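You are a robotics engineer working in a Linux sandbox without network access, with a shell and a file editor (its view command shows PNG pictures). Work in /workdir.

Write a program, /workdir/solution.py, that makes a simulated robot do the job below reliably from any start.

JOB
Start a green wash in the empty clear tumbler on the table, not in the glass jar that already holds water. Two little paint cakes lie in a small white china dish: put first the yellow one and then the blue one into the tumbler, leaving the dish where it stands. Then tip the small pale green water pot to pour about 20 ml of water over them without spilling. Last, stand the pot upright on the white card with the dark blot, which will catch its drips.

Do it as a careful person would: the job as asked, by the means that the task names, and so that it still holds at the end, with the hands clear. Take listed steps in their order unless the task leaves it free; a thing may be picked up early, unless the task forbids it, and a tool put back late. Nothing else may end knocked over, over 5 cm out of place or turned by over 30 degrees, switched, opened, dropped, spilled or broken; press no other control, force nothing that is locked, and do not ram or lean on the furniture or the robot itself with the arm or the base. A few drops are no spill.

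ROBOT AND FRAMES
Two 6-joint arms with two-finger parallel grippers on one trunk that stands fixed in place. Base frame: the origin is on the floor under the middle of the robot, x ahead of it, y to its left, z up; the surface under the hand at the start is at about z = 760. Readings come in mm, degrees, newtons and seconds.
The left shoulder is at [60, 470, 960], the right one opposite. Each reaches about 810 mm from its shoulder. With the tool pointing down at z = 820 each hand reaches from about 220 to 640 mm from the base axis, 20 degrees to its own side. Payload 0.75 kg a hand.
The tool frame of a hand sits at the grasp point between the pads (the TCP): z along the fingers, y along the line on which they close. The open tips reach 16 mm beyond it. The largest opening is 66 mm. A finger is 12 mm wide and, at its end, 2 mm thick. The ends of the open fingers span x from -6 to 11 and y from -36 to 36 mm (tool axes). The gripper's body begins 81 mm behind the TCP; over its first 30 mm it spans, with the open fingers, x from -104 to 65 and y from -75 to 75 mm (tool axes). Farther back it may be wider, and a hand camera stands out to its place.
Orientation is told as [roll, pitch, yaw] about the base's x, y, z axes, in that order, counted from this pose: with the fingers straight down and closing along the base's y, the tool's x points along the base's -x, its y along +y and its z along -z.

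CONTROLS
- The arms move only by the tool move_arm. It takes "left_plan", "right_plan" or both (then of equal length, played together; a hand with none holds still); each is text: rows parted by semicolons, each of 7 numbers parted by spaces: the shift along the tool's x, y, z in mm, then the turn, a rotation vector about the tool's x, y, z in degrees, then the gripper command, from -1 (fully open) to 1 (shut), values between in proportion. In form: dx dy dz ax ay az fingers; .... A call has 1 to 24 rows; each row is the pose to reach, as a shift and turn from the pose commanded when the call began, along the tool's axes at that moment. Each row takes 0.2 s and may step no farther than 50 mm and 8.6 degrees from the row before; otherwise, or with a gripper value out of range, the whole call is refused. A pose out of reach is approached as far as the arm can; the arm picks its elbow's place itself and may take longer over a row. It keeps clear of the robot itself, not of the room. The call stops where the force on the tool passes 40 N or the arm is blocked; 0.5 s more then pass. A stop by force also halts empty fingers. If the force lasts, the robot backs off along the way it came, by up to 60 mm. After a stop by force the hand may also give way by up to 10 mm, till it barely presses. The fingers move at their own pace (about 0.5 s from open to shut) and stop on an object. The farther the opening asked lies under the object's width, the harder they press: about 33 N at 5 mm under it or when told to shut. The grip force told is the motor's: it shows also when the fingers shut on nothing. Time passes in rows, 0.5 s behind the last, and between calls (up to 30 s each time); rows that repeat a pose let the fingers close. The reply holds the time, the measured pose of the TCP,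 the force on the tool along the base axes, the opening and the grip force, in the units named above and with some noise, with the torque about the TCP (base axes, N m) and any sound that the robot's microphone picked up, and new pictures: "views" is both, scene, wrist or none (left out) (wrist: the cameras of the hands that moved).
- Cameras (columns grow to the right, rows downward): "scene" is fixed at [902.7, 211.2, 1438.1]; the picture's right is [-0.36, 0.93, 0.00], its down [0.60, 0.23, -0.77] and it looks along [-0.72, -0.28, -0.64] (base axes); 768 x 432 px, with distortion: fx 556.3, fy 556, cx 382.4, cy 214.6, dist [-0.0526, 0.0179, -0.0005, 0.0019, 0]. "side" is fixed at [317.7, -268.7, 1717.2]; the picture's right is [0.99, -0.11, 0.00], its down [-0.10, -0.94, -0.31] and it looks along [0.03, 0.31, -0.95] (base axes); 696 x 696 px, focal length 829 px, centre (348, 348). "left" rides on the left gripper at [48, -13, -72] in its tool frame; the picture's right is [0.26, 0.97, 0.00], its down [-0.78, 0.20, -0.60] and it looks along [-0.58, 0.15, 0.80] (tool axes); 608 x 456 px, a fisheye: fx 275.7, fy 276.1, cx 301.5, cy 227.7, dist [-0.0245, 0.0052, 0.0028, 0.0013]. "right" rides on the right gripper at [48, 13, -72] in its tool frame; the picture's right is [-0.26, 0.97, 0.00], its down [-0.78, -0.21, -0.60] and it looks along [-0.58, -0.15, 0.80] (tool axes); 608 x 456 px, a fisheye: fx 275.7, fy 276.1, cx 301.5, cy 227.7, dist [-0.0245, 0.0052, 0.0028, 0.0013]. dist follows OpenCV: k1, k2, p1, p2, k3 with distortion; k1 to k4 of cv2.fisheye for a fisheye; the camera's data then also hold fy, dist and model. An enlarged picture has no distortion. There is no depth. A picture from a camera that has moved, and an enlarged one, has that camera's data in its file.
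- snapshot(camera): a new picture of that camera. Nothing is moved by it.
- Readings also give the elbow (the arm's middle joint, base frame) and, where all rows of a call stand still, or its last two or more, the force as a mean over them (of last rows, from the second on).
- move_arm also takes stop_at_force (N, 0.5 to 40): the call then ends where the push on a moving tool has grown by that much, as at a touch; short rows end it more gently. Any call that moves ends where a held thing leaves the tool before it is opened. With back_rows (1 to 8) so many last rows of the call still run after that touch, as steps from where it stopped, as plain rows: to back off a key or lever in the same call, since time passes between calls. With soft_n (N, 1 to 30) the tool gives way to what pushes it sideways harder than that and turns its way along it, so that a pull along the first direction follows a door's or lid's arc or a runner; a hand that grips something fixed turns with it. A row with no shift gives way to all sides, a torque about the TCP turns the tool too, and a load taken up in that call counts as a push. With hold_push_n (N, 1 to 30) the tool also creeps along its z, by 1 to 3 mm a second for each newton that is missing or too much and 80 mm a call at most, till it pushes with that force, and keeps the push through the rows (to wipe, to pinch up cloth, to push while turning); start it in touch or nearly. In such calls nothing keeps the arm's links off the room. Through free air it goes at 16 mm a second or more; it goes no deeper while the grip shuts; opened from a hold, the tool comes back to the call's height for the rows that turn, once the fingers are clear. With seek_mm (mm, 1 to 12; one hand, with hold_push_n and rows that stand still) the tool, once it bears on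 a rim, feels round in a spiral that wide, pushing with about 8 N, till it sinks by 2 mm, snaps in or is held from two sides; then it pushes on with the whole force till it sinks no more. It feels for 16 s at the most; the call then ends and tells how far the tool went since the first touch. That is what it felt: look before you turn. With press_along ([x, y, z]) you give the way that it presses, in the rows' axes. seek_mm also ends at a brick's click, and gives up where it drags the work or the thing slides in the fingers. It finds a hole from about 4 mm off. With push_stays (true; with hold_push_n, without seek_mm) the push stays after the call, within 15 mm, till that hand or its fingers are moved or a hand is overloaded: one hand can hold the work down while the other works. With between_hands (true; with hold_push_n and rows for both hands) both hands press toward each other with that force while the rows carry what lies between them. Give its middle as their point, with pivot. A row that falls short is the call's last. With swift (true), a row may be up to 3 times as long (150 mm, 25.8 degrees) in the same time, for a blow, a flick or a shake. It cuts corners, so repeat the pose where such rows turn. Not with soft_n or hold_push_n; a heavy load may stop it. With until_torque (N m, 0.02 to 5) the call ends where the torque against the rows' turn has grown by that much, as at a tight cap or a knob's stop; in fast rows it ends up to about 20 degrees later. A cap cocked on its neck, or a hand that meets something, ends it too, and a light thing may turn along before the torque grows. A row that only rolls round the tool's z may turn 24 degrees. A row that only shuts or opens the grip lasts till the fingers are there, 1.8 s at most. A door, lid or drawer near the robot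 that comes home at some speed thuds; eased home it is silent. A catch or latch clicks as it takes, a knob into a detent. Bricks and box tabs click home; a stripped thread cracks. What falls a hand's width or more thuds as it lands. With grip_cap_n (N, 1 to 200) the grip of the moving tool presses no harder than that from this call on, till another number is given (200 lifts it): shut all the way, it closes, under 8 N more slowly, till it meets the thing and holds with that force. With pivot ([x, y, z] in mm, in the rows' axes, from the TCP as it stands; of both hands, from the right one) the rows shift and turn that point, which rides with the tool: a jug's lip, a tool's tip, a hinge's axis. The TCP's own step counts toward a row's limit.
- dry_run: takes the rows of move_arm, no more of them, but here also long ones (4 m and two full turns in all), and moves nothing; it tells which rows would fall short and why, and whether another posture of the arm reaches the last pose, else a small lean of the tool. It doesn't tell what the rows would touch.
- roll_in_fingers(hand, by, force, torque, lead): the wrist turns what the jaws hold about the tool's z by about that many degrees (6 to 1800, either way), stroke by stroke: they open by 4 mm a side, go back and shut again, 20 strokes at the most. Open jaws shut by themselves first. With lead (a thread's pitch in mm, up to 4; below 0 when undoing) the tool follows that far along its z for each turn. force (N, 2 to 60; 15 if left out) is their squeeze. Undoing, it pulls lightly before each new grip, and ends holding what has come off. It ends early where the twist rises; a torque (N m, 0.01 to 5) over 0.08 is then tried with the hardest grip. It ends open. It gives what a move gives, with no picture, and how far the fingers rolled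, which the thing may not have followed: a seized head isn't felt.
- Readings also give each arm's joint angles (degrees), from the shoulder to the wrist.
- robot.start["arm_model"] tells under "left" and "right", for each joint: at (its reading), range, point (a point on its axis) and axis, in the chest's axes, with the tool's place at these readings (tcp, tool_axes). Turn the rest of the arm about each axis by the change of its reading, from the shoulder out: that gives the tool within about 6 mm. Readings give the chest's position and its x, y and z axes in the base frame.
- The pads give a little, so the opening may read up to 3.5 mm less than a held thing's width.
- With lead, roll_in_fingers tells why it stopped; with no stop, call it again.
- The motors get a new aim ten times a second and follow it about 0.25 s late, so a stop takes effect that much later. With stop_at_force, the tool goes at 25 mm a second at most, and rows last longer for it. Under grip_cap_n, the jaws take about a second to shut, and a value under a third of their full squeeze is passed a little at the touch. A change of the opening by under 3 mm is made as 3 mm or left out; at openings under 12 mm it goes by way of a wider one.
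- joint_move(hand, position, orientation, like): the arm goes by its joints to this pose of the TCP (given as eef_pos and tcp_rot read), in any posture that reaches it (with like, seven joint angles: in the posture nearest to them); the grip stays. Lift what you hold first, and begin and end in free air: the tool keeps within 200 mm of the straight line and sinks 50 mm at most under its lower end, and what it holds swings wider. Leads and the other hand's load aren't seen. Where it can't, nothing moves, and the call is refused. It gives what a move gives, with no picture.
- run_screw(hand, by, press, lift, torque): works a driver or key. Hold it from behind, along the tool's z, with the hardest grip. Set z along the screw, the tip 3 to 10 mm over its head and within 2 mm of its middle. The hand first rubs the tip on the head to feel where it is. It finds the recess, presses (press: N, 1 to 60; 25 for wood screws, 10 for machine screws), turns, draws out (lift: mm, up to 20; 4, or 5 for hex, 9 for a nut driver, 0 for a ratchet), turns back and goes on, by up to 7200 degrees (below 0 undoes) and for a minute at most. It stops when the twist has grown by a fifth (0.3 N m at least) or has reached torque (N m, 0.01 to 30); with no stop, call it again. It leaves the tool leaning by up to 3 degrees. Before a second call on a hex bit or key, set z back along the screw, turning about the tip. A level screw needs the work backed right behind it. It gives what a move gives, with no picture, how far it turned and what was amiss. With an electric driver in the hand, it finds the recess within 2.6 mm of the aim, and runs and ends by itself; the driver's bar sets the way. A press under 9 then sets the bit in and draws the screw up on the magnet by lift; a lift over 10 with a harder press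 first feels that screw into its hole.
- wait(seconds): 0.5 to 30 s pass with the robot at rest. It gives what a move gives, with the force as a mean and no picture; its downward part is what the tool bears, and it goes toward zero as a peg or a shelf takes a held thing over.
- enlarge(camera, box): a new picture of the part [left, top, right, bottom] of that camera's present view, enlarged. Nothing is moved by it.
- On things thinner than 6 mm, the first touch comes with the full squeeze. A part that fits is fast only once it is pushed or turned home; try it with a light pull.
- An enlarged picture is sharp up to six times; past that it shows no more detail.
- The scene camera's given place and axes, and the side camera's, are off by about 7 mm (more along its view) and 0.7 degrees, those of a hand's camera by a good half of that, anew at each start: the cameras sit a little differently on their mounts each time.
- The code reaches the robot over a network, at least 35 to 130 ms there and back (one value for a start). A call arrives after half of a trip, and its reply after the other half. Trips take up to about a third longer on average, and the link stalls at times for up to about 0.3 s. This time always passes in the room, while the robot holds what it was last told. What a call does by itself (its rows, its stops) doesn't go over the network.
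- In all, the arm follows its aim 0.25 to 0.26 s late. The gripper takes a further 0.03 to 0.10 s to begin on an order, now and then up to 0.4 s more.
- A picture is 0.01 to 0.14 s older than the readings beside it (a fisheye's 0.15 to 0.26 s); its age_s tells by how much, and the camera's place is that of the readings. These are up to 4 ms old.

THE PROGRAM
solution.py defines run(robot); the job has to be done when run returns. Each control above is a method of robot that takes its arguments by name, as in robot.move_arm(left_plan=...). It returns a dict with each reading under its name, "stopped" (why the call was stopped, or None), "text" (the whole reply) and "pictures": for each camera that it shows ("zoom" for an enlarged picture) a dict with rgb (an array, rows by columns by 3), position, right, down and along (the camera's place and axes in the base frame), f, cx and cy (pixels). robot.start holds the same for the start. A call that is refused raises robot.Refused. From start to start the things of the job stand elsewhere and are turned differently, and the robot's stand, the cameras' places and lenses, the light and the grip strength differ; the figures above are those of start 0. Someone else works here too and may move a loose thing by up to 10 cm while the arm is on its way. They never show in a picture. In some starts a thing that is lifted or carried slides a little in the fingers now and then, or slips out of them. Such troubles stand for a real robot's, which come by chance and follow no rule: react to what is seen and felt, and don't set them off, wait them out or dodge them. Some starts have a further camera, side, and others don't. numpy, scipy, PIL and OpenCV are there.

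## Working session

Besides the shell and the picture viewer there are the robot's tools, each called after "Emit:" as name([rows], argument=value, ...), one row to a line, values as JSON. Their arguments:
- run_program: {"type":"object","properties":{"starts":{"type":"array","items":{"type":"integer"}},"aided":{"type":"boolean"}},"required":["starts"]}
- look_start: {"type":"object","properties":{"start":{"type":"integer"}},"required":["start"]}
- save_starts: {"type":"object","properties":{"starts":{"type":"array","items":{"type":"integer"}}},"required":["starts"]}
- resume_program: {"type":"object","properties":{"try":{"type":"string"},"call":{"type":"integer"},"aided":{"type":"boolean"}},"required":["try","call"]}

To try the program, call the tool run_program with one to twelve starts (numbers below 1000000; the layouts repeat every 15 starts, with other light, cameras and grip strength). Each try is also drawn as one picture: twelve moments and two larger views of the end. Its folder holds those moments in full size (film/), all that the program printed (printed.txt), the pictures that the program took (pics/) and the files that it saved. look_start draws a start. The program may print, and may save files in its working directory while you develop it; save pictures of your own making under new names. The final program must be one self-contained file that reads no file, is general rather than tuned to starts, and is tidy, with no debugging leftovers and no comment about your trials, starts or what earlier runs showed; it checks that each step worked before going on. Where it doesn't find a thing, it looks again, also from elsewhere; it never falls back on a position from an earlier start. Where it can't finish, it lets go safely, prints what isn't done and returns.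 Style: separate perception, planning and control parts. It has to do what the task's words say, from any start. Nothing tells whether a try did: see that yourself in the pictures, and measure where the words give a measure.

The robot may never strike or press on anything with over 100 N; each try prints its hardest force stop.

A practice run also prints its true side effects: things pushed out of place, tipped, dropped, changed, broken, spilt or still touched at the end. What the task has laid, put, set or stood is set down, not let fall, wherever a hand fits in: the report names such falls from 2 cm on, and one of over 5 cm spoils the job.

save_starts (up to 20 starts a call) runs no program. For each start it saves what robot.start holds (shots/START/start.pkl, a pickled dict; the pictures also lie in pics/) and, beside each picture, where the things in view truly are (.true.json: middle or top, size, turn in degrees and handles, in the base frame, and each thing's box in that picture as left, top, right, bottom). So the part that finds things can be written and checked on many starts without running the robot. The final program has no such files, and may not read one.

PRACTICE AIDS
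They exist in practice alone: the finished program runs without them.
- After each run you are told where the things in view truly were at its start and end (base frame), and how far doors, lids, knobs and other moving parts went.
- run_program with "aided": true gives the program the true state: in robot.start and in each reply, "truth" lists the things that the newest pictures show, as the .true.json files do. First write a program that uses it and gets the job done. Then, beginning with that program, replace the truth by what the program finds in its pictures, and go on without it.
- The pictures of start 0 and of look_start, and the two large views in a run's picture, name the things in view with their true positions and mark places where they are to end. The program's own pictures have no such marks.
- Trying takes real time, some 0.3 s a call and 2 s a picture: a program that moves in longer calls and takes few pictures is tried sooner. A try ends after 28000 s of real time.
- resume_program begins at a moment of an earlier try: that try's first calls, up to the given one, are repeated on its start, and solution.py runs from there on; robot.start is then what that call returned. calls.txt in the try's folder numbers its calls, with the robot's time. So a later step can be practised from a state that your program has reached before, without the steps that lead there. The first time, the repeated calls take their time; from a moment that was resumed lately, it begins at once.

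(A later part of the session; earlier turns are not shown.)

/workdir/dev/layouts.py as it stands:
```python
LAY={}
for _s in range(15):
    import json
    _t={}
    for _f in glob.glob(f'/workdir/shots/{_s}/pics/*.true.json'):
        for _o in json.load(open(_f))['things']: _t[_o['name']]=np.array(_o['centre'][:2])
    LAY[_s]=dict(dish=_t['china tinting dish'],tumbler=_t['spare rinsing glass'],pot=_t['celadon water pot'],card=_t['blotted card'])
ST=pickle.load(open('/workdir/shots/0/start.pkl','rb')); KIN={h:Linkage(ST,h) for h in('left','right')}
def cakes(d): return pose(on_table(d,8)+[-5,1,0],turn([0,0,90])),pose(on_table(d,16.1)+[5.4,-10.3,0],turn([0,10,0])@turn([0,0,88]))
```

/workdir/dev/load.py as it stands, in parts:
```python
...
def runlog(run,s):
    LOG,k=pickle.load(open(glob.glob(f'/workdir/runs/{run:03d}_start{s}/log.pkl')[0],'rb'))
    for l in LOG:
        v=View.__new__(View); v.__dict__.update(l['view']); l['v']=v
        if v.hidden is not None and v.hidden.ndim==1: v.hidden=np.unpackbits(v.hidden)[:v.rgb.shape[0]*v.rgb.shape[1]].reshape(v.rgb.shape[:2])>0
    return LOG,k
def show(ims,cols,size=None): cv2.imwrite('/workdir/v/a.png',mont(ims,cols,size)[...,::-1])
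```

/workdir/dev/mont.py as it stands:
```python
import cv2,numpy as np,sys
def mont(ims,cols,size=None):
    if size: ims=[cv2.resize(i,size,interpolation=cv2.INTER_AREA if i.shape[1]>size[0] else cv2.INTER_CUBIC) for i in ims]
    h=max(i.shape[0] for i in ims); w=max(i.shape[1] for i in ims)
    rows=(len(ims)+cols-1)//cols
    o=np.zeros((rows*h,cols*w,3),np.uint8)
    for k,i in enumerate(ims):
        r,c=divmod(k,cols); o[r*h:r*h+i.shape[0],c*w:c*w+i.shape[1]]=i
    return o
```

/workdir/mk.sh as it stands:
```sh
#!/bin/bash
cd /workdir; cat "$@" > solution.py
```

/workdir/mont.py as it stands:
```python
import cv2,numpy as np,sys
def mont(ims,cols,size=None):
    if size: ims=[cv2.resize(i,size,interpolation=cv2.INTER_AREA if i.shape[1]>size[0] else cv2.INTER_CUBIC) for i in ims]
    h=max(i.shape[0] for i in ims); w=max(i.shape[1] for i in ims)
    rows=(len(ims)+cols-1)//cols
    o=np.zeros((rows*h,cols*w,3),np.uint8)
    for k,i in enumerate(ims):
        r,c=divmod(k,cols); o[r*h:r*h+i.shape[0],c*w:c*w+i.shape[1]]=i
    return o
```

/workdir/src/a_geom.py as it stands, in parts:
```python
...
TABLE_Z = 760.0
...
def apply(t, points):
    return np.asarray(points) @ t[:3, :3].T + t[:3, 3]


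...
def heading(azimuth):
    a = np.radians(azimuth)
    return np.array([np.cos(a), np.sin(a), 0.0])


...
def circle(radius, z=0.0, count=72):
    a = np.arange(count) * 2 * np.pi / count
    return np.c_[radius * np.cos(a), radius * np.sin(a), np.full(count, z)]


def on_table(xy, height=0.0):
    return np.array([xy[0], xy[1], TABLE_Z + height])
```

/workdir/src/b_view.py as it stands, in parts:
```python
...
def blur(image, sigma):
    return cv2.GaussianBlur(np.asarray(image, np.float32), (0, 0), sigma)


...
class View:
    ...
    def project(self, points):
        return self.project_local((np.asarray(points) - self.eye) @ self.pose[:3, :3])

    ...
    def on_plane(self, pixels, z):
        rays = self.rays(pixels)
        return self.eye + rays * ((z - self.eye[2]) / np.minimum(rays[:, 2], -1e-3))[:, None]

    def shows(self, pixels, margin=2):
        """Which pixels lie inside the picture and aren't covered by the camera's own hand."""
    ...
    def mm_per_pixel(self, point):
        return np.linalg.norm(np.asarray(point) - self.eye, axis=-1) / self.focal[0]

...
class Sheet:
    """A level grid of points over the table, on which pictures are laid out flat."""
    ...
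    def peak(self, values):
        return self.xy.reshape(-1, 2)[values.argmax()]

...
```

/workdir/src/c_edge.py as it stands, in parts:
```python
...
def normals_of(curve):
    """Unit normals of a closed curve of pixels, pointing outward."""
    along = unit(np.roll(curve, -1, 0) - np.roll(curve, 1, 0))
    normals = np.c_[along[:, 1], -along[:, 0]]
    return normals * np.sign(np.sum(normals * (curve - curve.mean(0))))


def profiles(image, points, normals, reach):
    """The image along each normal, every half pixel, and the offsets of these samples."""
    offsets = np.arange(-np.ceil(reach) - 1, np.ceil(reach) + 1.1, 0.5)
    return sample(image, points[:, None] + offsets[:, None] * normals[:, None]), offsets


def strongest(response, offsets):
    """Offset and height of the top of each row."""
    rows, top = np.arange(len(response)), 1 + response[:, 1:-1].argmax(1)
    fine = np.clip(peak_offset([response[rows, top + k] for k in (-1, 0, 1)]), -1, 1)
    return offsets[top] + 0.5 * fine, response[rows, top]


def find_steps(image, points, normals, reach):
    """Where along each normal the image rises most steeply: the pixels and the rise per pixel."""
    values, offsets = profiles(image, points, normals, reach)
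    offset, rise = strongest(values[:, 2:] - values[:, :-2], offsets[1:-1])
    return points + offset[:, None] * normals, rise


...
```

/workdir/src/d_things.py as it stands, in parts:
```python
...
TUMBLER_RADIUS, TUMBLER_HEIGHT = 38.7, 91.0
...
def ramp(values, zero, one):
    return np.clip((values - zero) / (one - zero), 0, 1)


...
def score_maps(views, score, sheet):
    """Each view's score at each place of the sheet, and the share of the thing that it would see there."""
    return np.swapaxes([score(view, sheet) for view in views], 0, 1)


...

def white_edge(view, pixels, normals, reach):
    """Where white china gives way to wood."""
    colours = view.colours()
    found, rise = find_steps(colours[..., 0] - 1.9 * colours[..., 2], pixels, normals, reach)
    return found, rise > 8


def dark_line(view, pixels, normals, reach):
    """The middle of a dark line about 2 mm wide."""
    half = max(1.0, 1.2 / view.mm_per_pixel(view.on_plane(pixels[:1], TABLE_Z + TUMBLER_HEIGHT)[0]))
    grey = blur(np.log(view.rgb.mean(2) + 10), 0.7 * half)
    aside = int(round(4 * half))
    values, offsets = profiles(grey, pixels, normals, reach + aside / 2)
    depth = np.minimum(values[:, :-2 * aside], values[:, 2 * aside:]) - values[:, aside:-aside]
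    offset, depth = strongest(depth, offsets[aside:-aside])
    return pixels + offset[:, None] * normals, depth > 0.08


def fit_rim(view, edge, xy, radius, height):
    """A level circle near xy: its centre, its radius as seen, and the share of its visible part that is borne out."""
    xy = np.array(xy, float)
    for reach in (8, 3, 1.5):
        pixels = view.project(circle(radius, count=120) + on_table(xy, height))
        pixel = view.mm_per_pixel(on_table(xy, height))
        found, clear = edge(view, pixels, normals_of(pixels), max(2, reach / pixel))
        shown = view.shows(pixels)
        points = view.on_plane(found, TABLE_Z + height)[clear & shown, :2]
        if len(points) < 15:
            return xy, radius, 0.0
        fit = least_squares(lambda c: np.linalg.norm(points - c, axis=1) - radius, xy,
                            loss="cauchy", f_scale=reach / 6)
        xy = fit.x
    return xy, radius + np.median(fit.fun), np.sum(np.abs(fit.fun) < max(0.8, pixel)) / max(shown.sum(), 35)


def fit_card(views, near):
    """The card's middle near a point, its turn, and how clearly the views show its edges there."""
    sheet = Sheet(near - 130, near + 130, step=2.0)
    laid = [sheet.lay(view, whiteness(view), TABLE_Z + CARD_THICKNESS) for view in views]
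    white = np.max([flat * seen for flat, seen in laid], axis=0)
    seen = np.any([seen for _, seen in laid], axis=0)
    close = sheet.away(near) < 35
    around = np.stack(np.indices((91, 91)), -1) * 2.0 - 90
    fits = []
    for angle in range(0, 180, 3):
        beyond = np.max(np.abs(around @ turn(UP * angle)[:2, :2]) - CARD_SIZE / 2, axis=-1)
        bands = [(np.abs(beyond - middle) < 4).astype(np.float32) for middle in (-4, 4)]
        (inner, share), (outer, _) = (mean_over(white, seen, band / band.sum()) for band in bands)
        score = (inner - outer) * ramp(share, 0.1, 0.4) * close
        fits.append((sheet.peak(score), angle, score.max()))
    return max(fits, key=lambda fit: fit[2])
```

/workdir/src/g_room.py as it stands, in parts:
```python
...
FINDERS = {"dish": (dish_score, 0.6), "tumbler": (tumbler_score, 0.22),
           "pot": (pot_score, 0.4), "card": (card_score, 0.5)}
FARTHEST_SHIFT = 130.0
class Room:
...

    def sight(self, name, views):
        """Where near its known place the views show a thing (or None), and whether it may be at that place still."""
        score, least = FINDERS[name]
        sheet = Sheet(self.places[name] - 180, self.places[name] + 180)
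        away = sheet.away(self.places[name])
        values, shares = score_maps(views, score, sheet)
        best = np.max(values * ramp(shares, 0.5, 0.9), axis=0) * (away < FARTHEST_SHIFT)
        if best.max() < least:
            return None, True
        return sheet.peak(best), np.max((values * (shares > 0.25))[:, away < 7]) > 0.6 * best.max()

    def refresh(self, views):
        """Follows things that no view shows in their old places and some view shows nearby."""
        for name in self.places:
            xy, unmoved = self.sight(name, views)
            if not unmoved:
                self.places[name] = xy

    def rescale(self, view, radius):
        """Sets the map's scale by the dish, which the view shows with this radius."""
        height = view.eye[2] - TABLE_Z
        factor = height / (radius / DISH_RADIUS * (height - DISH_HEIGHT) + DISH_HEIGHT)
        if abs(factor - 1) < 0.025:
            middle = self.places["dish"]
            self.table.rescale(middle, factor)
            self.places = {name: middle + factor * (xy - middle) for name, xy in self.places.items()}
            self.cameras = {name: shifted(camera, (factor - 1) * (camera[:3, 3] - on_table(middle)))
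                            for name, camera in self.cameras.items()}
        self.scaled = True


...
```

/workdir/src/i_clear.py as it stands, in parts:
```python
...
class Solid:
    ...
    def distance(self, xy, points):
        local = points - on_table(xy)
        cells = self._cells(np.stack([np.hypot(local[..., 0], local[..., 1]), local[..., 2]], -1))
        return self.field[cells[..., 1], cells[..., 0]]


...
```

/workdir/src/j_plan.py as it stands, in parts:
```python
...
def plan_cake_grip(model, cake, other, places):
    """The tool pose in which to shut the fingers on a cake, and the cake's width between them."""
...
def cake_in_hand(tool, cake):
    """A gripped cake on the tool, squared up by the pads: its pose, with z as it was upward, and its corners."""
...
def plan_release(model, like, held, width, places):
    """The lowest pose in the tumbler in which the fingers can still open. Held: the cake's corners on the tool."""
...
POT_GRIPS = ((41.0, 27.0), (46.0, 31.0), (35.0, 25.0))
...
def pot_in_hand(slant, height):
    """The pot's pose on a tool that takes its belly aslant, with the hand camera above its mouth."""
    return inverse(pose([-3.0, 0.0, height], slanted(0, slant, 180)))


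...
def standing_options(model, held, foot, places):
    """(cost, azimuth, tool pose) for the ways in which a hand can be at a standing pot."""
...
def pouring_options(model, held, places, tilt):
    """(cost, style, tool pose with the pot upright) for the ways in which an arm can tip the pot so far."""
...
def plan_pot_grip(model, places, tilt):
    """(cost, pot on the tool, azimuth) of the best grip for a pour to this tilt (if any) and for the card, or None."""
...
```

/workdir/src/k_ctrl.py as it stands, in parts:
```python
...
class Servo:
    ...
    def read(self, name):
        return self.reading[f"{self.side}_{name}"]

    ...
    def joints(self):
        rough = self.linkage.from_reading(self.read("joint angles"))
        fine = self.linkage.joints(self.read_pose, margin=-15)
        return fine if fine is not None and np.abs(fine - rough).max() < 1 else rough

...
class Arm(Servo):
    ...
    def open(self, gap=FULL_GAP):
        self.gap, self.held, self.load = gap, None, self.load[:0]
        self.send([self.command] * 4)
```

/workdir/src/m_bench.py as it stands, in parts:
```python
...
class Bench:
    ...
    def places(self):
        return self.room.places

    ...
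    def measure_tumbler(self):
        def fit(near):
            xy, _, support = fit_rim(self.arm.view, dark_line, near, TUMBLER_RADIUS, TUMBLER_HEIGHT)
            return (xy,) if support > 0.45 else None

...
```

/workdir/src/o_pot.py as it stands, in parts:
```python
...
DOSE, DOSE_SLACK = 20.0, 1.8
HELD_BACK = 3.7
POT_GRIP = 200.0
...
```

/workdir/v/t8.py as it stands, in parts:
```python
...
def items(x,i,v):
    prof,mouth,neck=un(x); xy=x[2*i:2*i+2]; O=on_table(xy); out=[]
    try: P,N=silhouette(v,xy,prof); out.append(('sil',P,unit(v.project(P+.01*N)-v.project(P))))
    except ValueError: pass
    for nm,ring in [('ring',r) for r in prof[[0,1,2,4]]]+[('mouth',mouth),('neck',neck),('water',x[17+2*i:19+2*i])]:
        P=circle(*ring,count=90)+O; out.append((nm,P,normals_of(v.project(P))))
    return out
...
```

```bash
cd /workdir && cat > v/t22.py <<'E'
exec(open('/workdir/dev/load.py').read())
exec(open('/workdir/dev/layouts.py').read())
rng=np.random.default_rng(0)
T=[];F=[]
for run,s in [(35,0),(35,3),(35,14),(35,20),(30,1),(30,8)]:
    L,k=runlog(run,s)
    P=LAY[s%15]['tumbler']
    for i,l in enumerate(L):
        if l['tag']!='look' or not l['located']: continue
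        v=l['v']
        if np.linalg.norm(l['tool'][:2,3]-P)>130: continue
        xy,r,sup=fit_rim(v,dark_line,P,TUMBLER_RADIUS,TUMBLER_HEIGHT)
        T.append((sup,run,s,i,np.round(xy-P,1),round(r,1)))
        for t in range(8):
            g=P+heading(rng.uniform(0,360))[:2]*rng.uniform(18,90)
            xy,r,sup=fit_rim(v,dark_line,g,TUMBLER_RADIUS,TUMBLER_HEIGHT)
            if np.linalg.norm(xy-P)>7: F.append((sup,run,s,i,np.round(xy-P,1),round(r,1)))
T.sort(key=lambda x:x[0]);F.sort(key=lambda x:-x[0])
print(len(T),len(F))
for t in T[:22]: print(t)
print()
for t in F[:8]: print(t)
L,k=runlog(35,3); show([L[67]['v'].rgb],1,(912,684))
E
python3 v/t22.py | sed 's/np.float64//g'
```

```text
101 750
(0.0, 35, 3, 49, array([0., 0.]), 38.7)
(0.0, 35, 14, 13, array([0., 0.]), 38.7)
(0.0, 35, 14, 15, array([0., 0.]), 38.7)
(0.0, 35, 14, 41, array([0., 0.]), 38.7)
((0.15833333333333333), 35, 3, 97, array([-3.1, -5.1]), (41.2))
((0.1935483870967742), 35, 3, 99, array([ 4.3, -6. ]), (38.9))
((0.22857142857142856), 35, 14, 23, array([-0.5, -7.4]), (38.7))
((0.32038834951456313), 35, 3, 77, array([-1.9, -0.6]), (38.6))
((0.3333333333333333), 35, 3, 125, array([-1.9, -0.8]), (38.7))
((0.33980582524271846), 35, 3, 76, array([-1.9, -0.6]), (38.7))
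((0.34285714285714286), 35, 3, 68, array([-1.9, -0.5]), (38.7))
((0.34951456310679613), 35, 3, 117, array([-2. , -0.7]), (38.7))
((0.35294117647058826), 35, 3, 126, array([-1.9, -0.3]), (38.6))
((0.3619047619047619), 35, 3, 67, array([-1.9, -0.6]), (38.8))
((0.37254901960784315), 35, 3, 107, array([-2.1, -0.9]), (38.7))
((0.37254901960784315), 35, 3, 108, array([-2., -1.]), (38.7))
((0.38235294117647056), 35, 3, 116, array([-2. , -0.8]), (38.7))
((0.4), 35, 3, 129, array([-2.5, -5. ]), (38.8))
((0.4067796610169492), 35, 3, 72, array([-2.7, -0.2]), (39.0))
((0.41379310344827586), 35, 3, 121, array([-2.7, -0.3]), (39.0))
((0.421875), 35, 3, 63, array([-2.3, -0.9]), (38.8))
((0.42857142857142855), 35, 3, 103, array([-2.4, -0.9]), (38.8))

((0.3188405797101449), 35, 14, 46, array([-11.6,  77.5]), (38.8))
((0.3142857142857143), 30, 8, 23, array([ 53.5, -15. ]), (39.1))
((0.3), 35, 0, 75, array([36.2, 63.5]), (38.9))
((0.2857142857142857), 35, 3, 34, array([ -1. , -79.4]), (38.7))
((0.2857142857142857), 35, 20, 46, array([ 41.2, -56.4]), (39.0))
((0.2857142857142857), 30, 8, 23, array([53.4, -1. ]), (38.8))
((0.28125), 35, 14, 36, array([-1.5,  7. ]), (38.6))
((0.28), 35, 0, 69, array([21.9, 27.1]), (38.7))
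```

View /workdir/v/a.png

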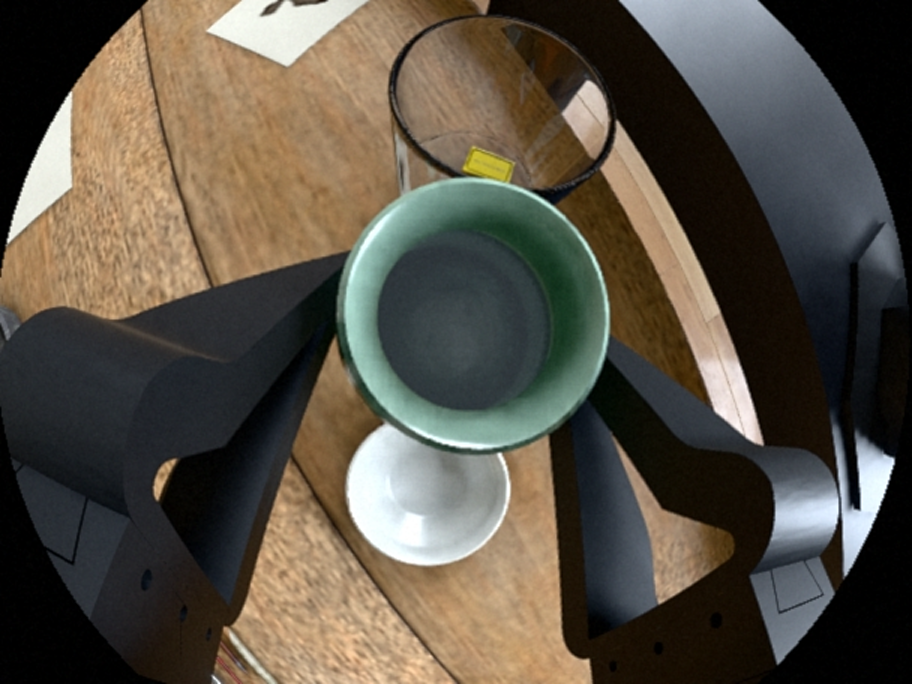

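```bash
cd /workdir && python3 - <<'E'
s=open('src/d_things.py').read()
old=s[s.index('def white_edge'):s.index('def fit_card')]
new='''def white_edge(view, pixels, normals, reach):
    """Where white china gives way to wood: the pixels, which of them are clear, and which could be."""
    colours = view.colours()
    found, rise = find_steps(colours[..., 0] - 1.9 * colours[..., 2], pixels, normals, reach)
    return found, rise > 8, view.shows(pixels)


def dark_line(view, pixels, normals, reach):
    """The middle of a dark line about 2 mm wide: the pixels, which of them are clear, and which could be."""
    half = max(1.0, 1.2 / view.mm_per_pixel(view.on_plane(pixels[:1], TABLE_Z + TUMBLER_HEIGHT)[0]))
    grey = blur(np.log(view.colours().mean(2) + 10), 0.7 * half)
    aside = int(round(4 * half))
    values, offsets = profiles(grey, pixels, normals, reach + aside / 2)
    ground = np.minimum(values[:, :-2 * aside], values[:, 2 * aside:])
    offset, depth = strongest(ground - values[:, aside:-aside], offsets[aside:-aside])
    return pixels + offset[:, None] * normals, depth > 0.08, view.shows(pixels) & (ground.max(1) > np.log(65))


def fit_rim(view, edge, xy, radius, height):
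    """A level circle near xy: its centre, its radius as seen, and the share of its visible part that is borne out."""
    xy = np.array(xy, float)
    for reach in (8, 3, 1.5):
        pixels = view.project(circle(radius, count=120) + on_table(xy, height))
        pixel = view.mm_per_pixel(on_table(xy, height))
        found, clear, shown = edge(view, pixels, normals_of(pixels), max(2, reach / pixel))
        points = view.on_plane(found, TABLE_Z + height)[clear & shown, :2]
        if len(points) < 15:
            return xy, radius, 0.0
        fit = least_squares(lambda c: np.linalg.norm(points - c, axis=1) - radius, xy,
                            loss="cauchy", f_scale=reach / 6)
        xy = fit.x
    return xy, radius + np.median(fit.fun), np.sum(np.abs(fit.fun) < max(0.8, pixel)) / max(shown.sum(), 45)


'''
open('src/d_things.py','w').write(s.replace(old,new))
E
python3 v/t22.py | sed 's/np.float64//g'
```

```text
101 745
(0.0, 35, 3, 49, array([0., 0.]), 38.7)
(0.0, 35, 3, 80, array([ 0.7, -5.7]), 38.7)
(0.0, 35, 3, 97, array([-6.5,  5.4]), 38.7)
(0.0, 35, 3, 99, array([ 4.5, -7. ]), 38.7)
(0.0, 35, 3, 129, array([-3.7,  0.3]), 38.7)
(0.0, 35, 14, 13, array([0., 0.]), 38.7)
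(0.0, 35, 14, 15, array([0., 0.]), 38.7)
(0.0, 35, 14, 41, array([0., 0.]), 38.7)
((0.22058823529411764), 35, 14, 23, array([-0.7, -6.9]), (38.8))
((0.3333333333333333), 35, 14, 12, array([-0.5,  1. ]), (38.8))
((0.4666666666666667), 35, 20, 59, array([ 1.9, -2.9]), (38.7))
((0.4888888888888889), 35, 3, 121, array([-2.6, -0.5]), (38.8))
((0.5333333333333333), 35, 3, 72, array([-2.5, -0.5]), (38.8))
((0.5333333333333333), 35, 3, 103, array([-2.6, -0.2]), (38.8))
((0.5416666666666666), 30, 1, 66, array([ 1.8, -0.9]), (39.2))
((0.5555555555555556), 35, 3, 112, array([-2.2, -0.9]), (38.8))
((0.5753424657534246), 30, 8, 18, array([1. , 0.1]), (38.9))
((0.5822784810126582), 30, 1, 35, array([ 1.5, -1.3]), (38.9))
((0.5915492957746479), 30, 8, 35, array([ 1., -0.]), (38.9))
((0.5974025974025974), 30, 1, 18, array([ 1.5, -1.8]), (38.9))
((0.6), 35, 3, 63, array([-2.4, -0.9]), (38.8))
((0.6), 30, 8, 66, array([0.6, 0.5]), (39.0))

((0.30158730158730157), 35, 14, 36, array([-1.7,  7. ]), (38.6))
((0.2898550724637681), 35, 14, 46, array([-11.4,  77.7]), (38.8))
((0.2653061224489796), 35, 0, 69, array([21.8, 26.7]), (38.8))
((0.24691358024691357), 35, 0, 47, array([-27.8, -75.1]), (38.6))
((0.2465753424657534), 30, 1, 35, array([ 45. , -64.8]), (39.2))
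((0.2328767123287671), 30, 8, 18, array([ 59.2, -50.3]), (39.3))
((0.23076923076923078), 35, 14, 29, array([-5.3, 77.8]), (38.8))
((0.23076923076923078), 35, 14, 46, array([-54.8,  56.6]), (38.8))
```

```bash
cd /workdir && cat > v/t21.py <<'E'
import pickle,numpy as np
np.set_printoptions(suppress=True,precision=2,linewidth=200)
R=pickle.load(open('v/t20.pkl','rb'))
for n in('pot','card'):
    r=[x for x in R if x[4]==n and np.linalg.norm(x[8])>(30 if n=='pot' else 35) and x[7]>0.3]
    from collections import defaultdict
    d=defaultdict(list)
    for x in r: d[x[0],x[1],tuple((x[8]/25).round().astype(int)*25)].append((x[2],x[3][0],round(float(x[7]),2),round(float(x[5]),2)))
    for k,v in d.items(): print(n,k[:2],np.array(k[2]),len(v),sorted(v,key=lambda t:-t[2])[:3])
E
python3 v/t21.py; grep -n "shut\|open" runs/035_start0/notes.txt | tail -4;  grep -n "shut" runs/035_start3/notes.txt | head -5
```

```text
pot (35, 0) [-25  50] 1 [(64, 'f', 0.67, 0.0)]
pot (35, 0) [25 50] 1 [(65, 'f', 0.59, 0.0)]
pot (35, 0) [-50   0] 1 [(76, 'f', 0.68, 0.0)]
pot (35, 0) [25 75] 1 [(77, 'f', 0.53, 0.0)]
pot (35, 0) [-100  -75] 5 [(88, 'f', 0.6, -0.0), (84, 'f', 0.43, -0.0), (81, 'f', 0.4, -0.0)]
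pot (35, 3) [-50 100] 10 [(83, 'l', 1.0, -0.0), (88, 'f', 1.0, 0.0), (91, 'f', 1.0, 0.0)]
pot (35, 3) [-25 100] 4 [(93, 'l', 1.0, -0.0), (97, 'l', 0.94, 0.0), (101, 'f', 0.91, 0.0)]
pot (35, 3) [-50  75] 1 [(100, 'f', 0.53, -0.0)]
pot (35, 3) [-75 100] 1 [(105, 'f', 0.4, 0.0)]
pot (35, 20) [ 0 50] 1 [(23, 'l', 0.35, 0.15)]
pot (35, 20) [-25   0] 1 [(64, 'f', 0.75, 0.3)]
pot (35, 20) [-25  25] 1 [(65, 'f', 0.78, 0.09)]
pot (35, 20) [-50 -25] 1 [(76, 'f', 0.67, -0.0)]
pot (35, 20) [-25  50] 1 [(77, 'f', 0.8, 0.0)]
pot (35, 20) [-100  -75] 2 [(89, 'f', 0.49, -0.0), (84, 'f', 0.36, 0.0)]
pot (35, 20) [-125  -50] 2 [(85, 'f', 0.43, -0.0), (87, 'l', 0.34, 0.0)]
pot (35, 20) [-125  -75] 1 [(88, 'f', 0.48, -0.0)]
pot (30, 1) [-125   50] 4 [(63, 'f', 0.64, -0.0), (60, 'f', 0.39, -0.0), (56, 'f', 0.3, -0.0)]
pot (30, 1) [-100   50] 2 [(66, 'l', 0.45, -0.0), (62, 'l', 0.36, -0.0)]
pot (30, 8) [-100   50] 2 [(19, 'f', 0.7, 0.0), (36, 'f', 0.54, 0.0)]
pot (30, 8) [-50  50] 4 [(20, 'f', 0.89, 0.0), (33, 'f', 0.88, -0.0), (37, 'f', 0.87, -0.0)]
pot (30, 8) [-125   50] 3 [(51, 'f', 0.5, 0.0), (32, 'f', 0.49, 0.0), (64, 'f', 0.37, 0.0)]
pot (30, 8) [-100    0] 2 [(63, 'f', 0.57, 0.0), (56, 'f', 0.33, -0.0)]
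pot (30, 8) [-125    0] 2 [(66, 'l', 0.44, 0.0), (59, 'f', 0.35, -0.0)]
pot (30, 8) [-125  -25] 1 [(60, 'f', 0.31, 0.0)]
pot (30, 8) [-125   25] 1 [(62, 'l', 0.37, 0.0)]
card (30, 8) [ 25 -25] 1 [(40, 's', 0.34, 0.0)]
76:[89/47] open 66.0 tips [481.68  -6.29 884.6 ]
88:[103/59] shut 46.0 tips [ 469.41 -125.5   777.76]
118:[125/87] open 66.0 tips [ 374.23 -208.3   781.85]
122:[131/91] open 66.0 tips [ 336.97 -245.98  883.25]
17:[22/15] shut 14.8 tips [377.23 342.88 772.48]
40:[45/25] shut 14.8 tips [366.   350.51 765.08]
65:[73/43] shut 14.8 tips [411.71 284.63 763.34]
86:[95/59] shut 46.0 tips [428.6  160.27 777.54]
119:[140/99] shut 46.4 tips [400.44 253.65 777.61]
```

```bash
cd /workdir && python3 - <<'E'
s=open('src/g_room.py').read()
old=s[s.index('    def sight'):s.index('    def rescale')]
new='''    def sight(self, name, views):
        """Where near its known place the views show a thing (or None), and whether it has surely been moved."""
        score, least = FINDERS[name]
        sheet = Sheet(self.places[name] - 180, self.places[name] + 180)
        away = sheet.away(self.places[name])
        values, shares = score_maps(views, score, sheet)
        best = np.max(values * ramp(shares, 0.5, 0.9), axis=0) * (away < FARTHEST_SHIFT)
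        if best.max() < least:
            return None, False
        there = np.max((values * (shares > 0.25))[:, away < 7])
        return sheet.peak(best), best.max() > max(least + 0.12, there / 0.6)

    def refresh(self, views):
        """Follows things that no view shows in their old places and some view clearly shows nearby."""
        for name in self.places:
            xy, moved = self.sight(name, views)
            if moved:
                self.places[name] = xy

'''
open('src/g_room.py','w').write(s.replace(old,new))
s=open('src/m_bench.py').read()
open('src/m_bench.py','w').write(s.replace("return (xy,) if support > 0.45 else None","return (xy,) if support > 0.4 else None"))
s=open('src/o_pot.py').read()
open('src/o_pot.py','w').write(s.replace("HELD_BACK = 3.7","HELD_BACK = 2.8"))
E
./mk.sh src/*.py dev/dbg.py; python3 -c "import solution"; cat v/t12.py
```

```text
exec(open('/workdir/dev/load.py').read()); exec(open('/workdir/dev/layouts.py').read())
for s,P in LAY.items():
  for h,M in KIN.items():
    t=time.time(); r=plan_pot_grip(M,P,75); t=time.time()-t
    if r is None: continue
    c,held,az=r; g=standing_tool(held,on_table(P['pot']),az); pts=laden_points(held)
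    c2,style,t2,p2=next_option(M,held,g,pouring_options(M,held,P,75),P); T=pouring_tools(held,P['tumbler'],style,[0,20,35,50,70,78]); Q=np.array([M.joints(x) for x in T])
    c3,az3,t3,p3=next_option(M,held,t2,standing_options(M,held,on_table(P['card'],1),P),P)
    low=lambda p:int(apply(M.tool(p[-1]),pts)[:,2].min()-760); tl=lambda p:int(max(tilt_of(M.tool(q)@held) for q in p))
    print(s,h[0],'%.2f s%.0f off %.0f'%(c,angle_between(held[:3,2],-UP),az-M.radial(P['pot'])),'| %.2f h%d t%d off %.0f'%(c2,low(p2),tl(p2),style[0]-M.radial(P['tumbler'])),style[1:],Q[0,2:].round(0),Q[4,2:].round(0),'lip',np.round([lip_of(x@held)[0][2]-852 for x in T[1:]]),'foot',int((t2@held)[2,3]-760),'clr %.0f'%least_clearance(straight(*T),pts,without(P,'pot')),'| %.2f h%d t%d'%(c3,low(p3),tl(p3)),'%.1fs'%t)
```

```bash
cd /workdir && cat > v/t23.py <<'E'
exec(open('/workdir/dev/load.py').read()); exec(open('/workdir/dev/layouts.py').read())
rng=np.random.default_rng(1)
SIZE=dict(dish=37,tumbler=40,pot=24,card=60)
for trial in range(150):
    s=trial%15; P=dict(LAY[s]); name=rng.choice(['tumbler','pot','card','dish'],p=[.4,.25,.2,.15])
    while True:
        xy=P[name]+heading(rng.uniform(0,360))[:2]*rng.uniform(50,100)
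        if xy[0]>270 and all(np.linalg.norm(xy-P[o])>SIZE[name]+SIZE[o]+15 for o in P if o!=name): break
    P[name]=xy; out=[]
    if name in('tumbler','dish','pot'):
        ok=''
        for h,M in KIN.items():
            try:
                y,b=cakes(P['dish'])
                for c,o in((b,y),(y,None)):
                    g,w=plan_cake_grip(M,c,o,P); held,load=cake_in_hand(g,c)
                t=plan_release(M,M.joints(g),load,w,P); ok+=f"{h[0]}{apply(t,load)[:,2].min()-771:.0f} "
            except Trouble as e: ok+=f'({h[0]} {str(e)[4:11]}) '
        near=min(KIN,key=lambda h:max(KIN[h].distance(P[n]) for n in('dish','tumbler')))
        out.append('cake near='+near[0]+' '+ok)
    ok=''.join(h[0] for h,M in KIN.items() if plan_pot_grip(M,P,77))
    if not ok:
        for h,M in KIN.items():
            held=pot_in_hand(*POT_GRIPS[0])
            ok+=f" FAIL[{h[0]} pick{len(standing_options(M,held,on_table(P['pot']),P))} pour{len(pouring_options(M,held,P,77))} card{len(standing_options(M,held,on_table(P['card'],1),P))}]"
    print(s,name,xy.round(0),*out,'pot',ok,flush=True)
E
nohup python3 v/t23.py > v/t23.txt 2>&1 &
```

```text
(no output)
```

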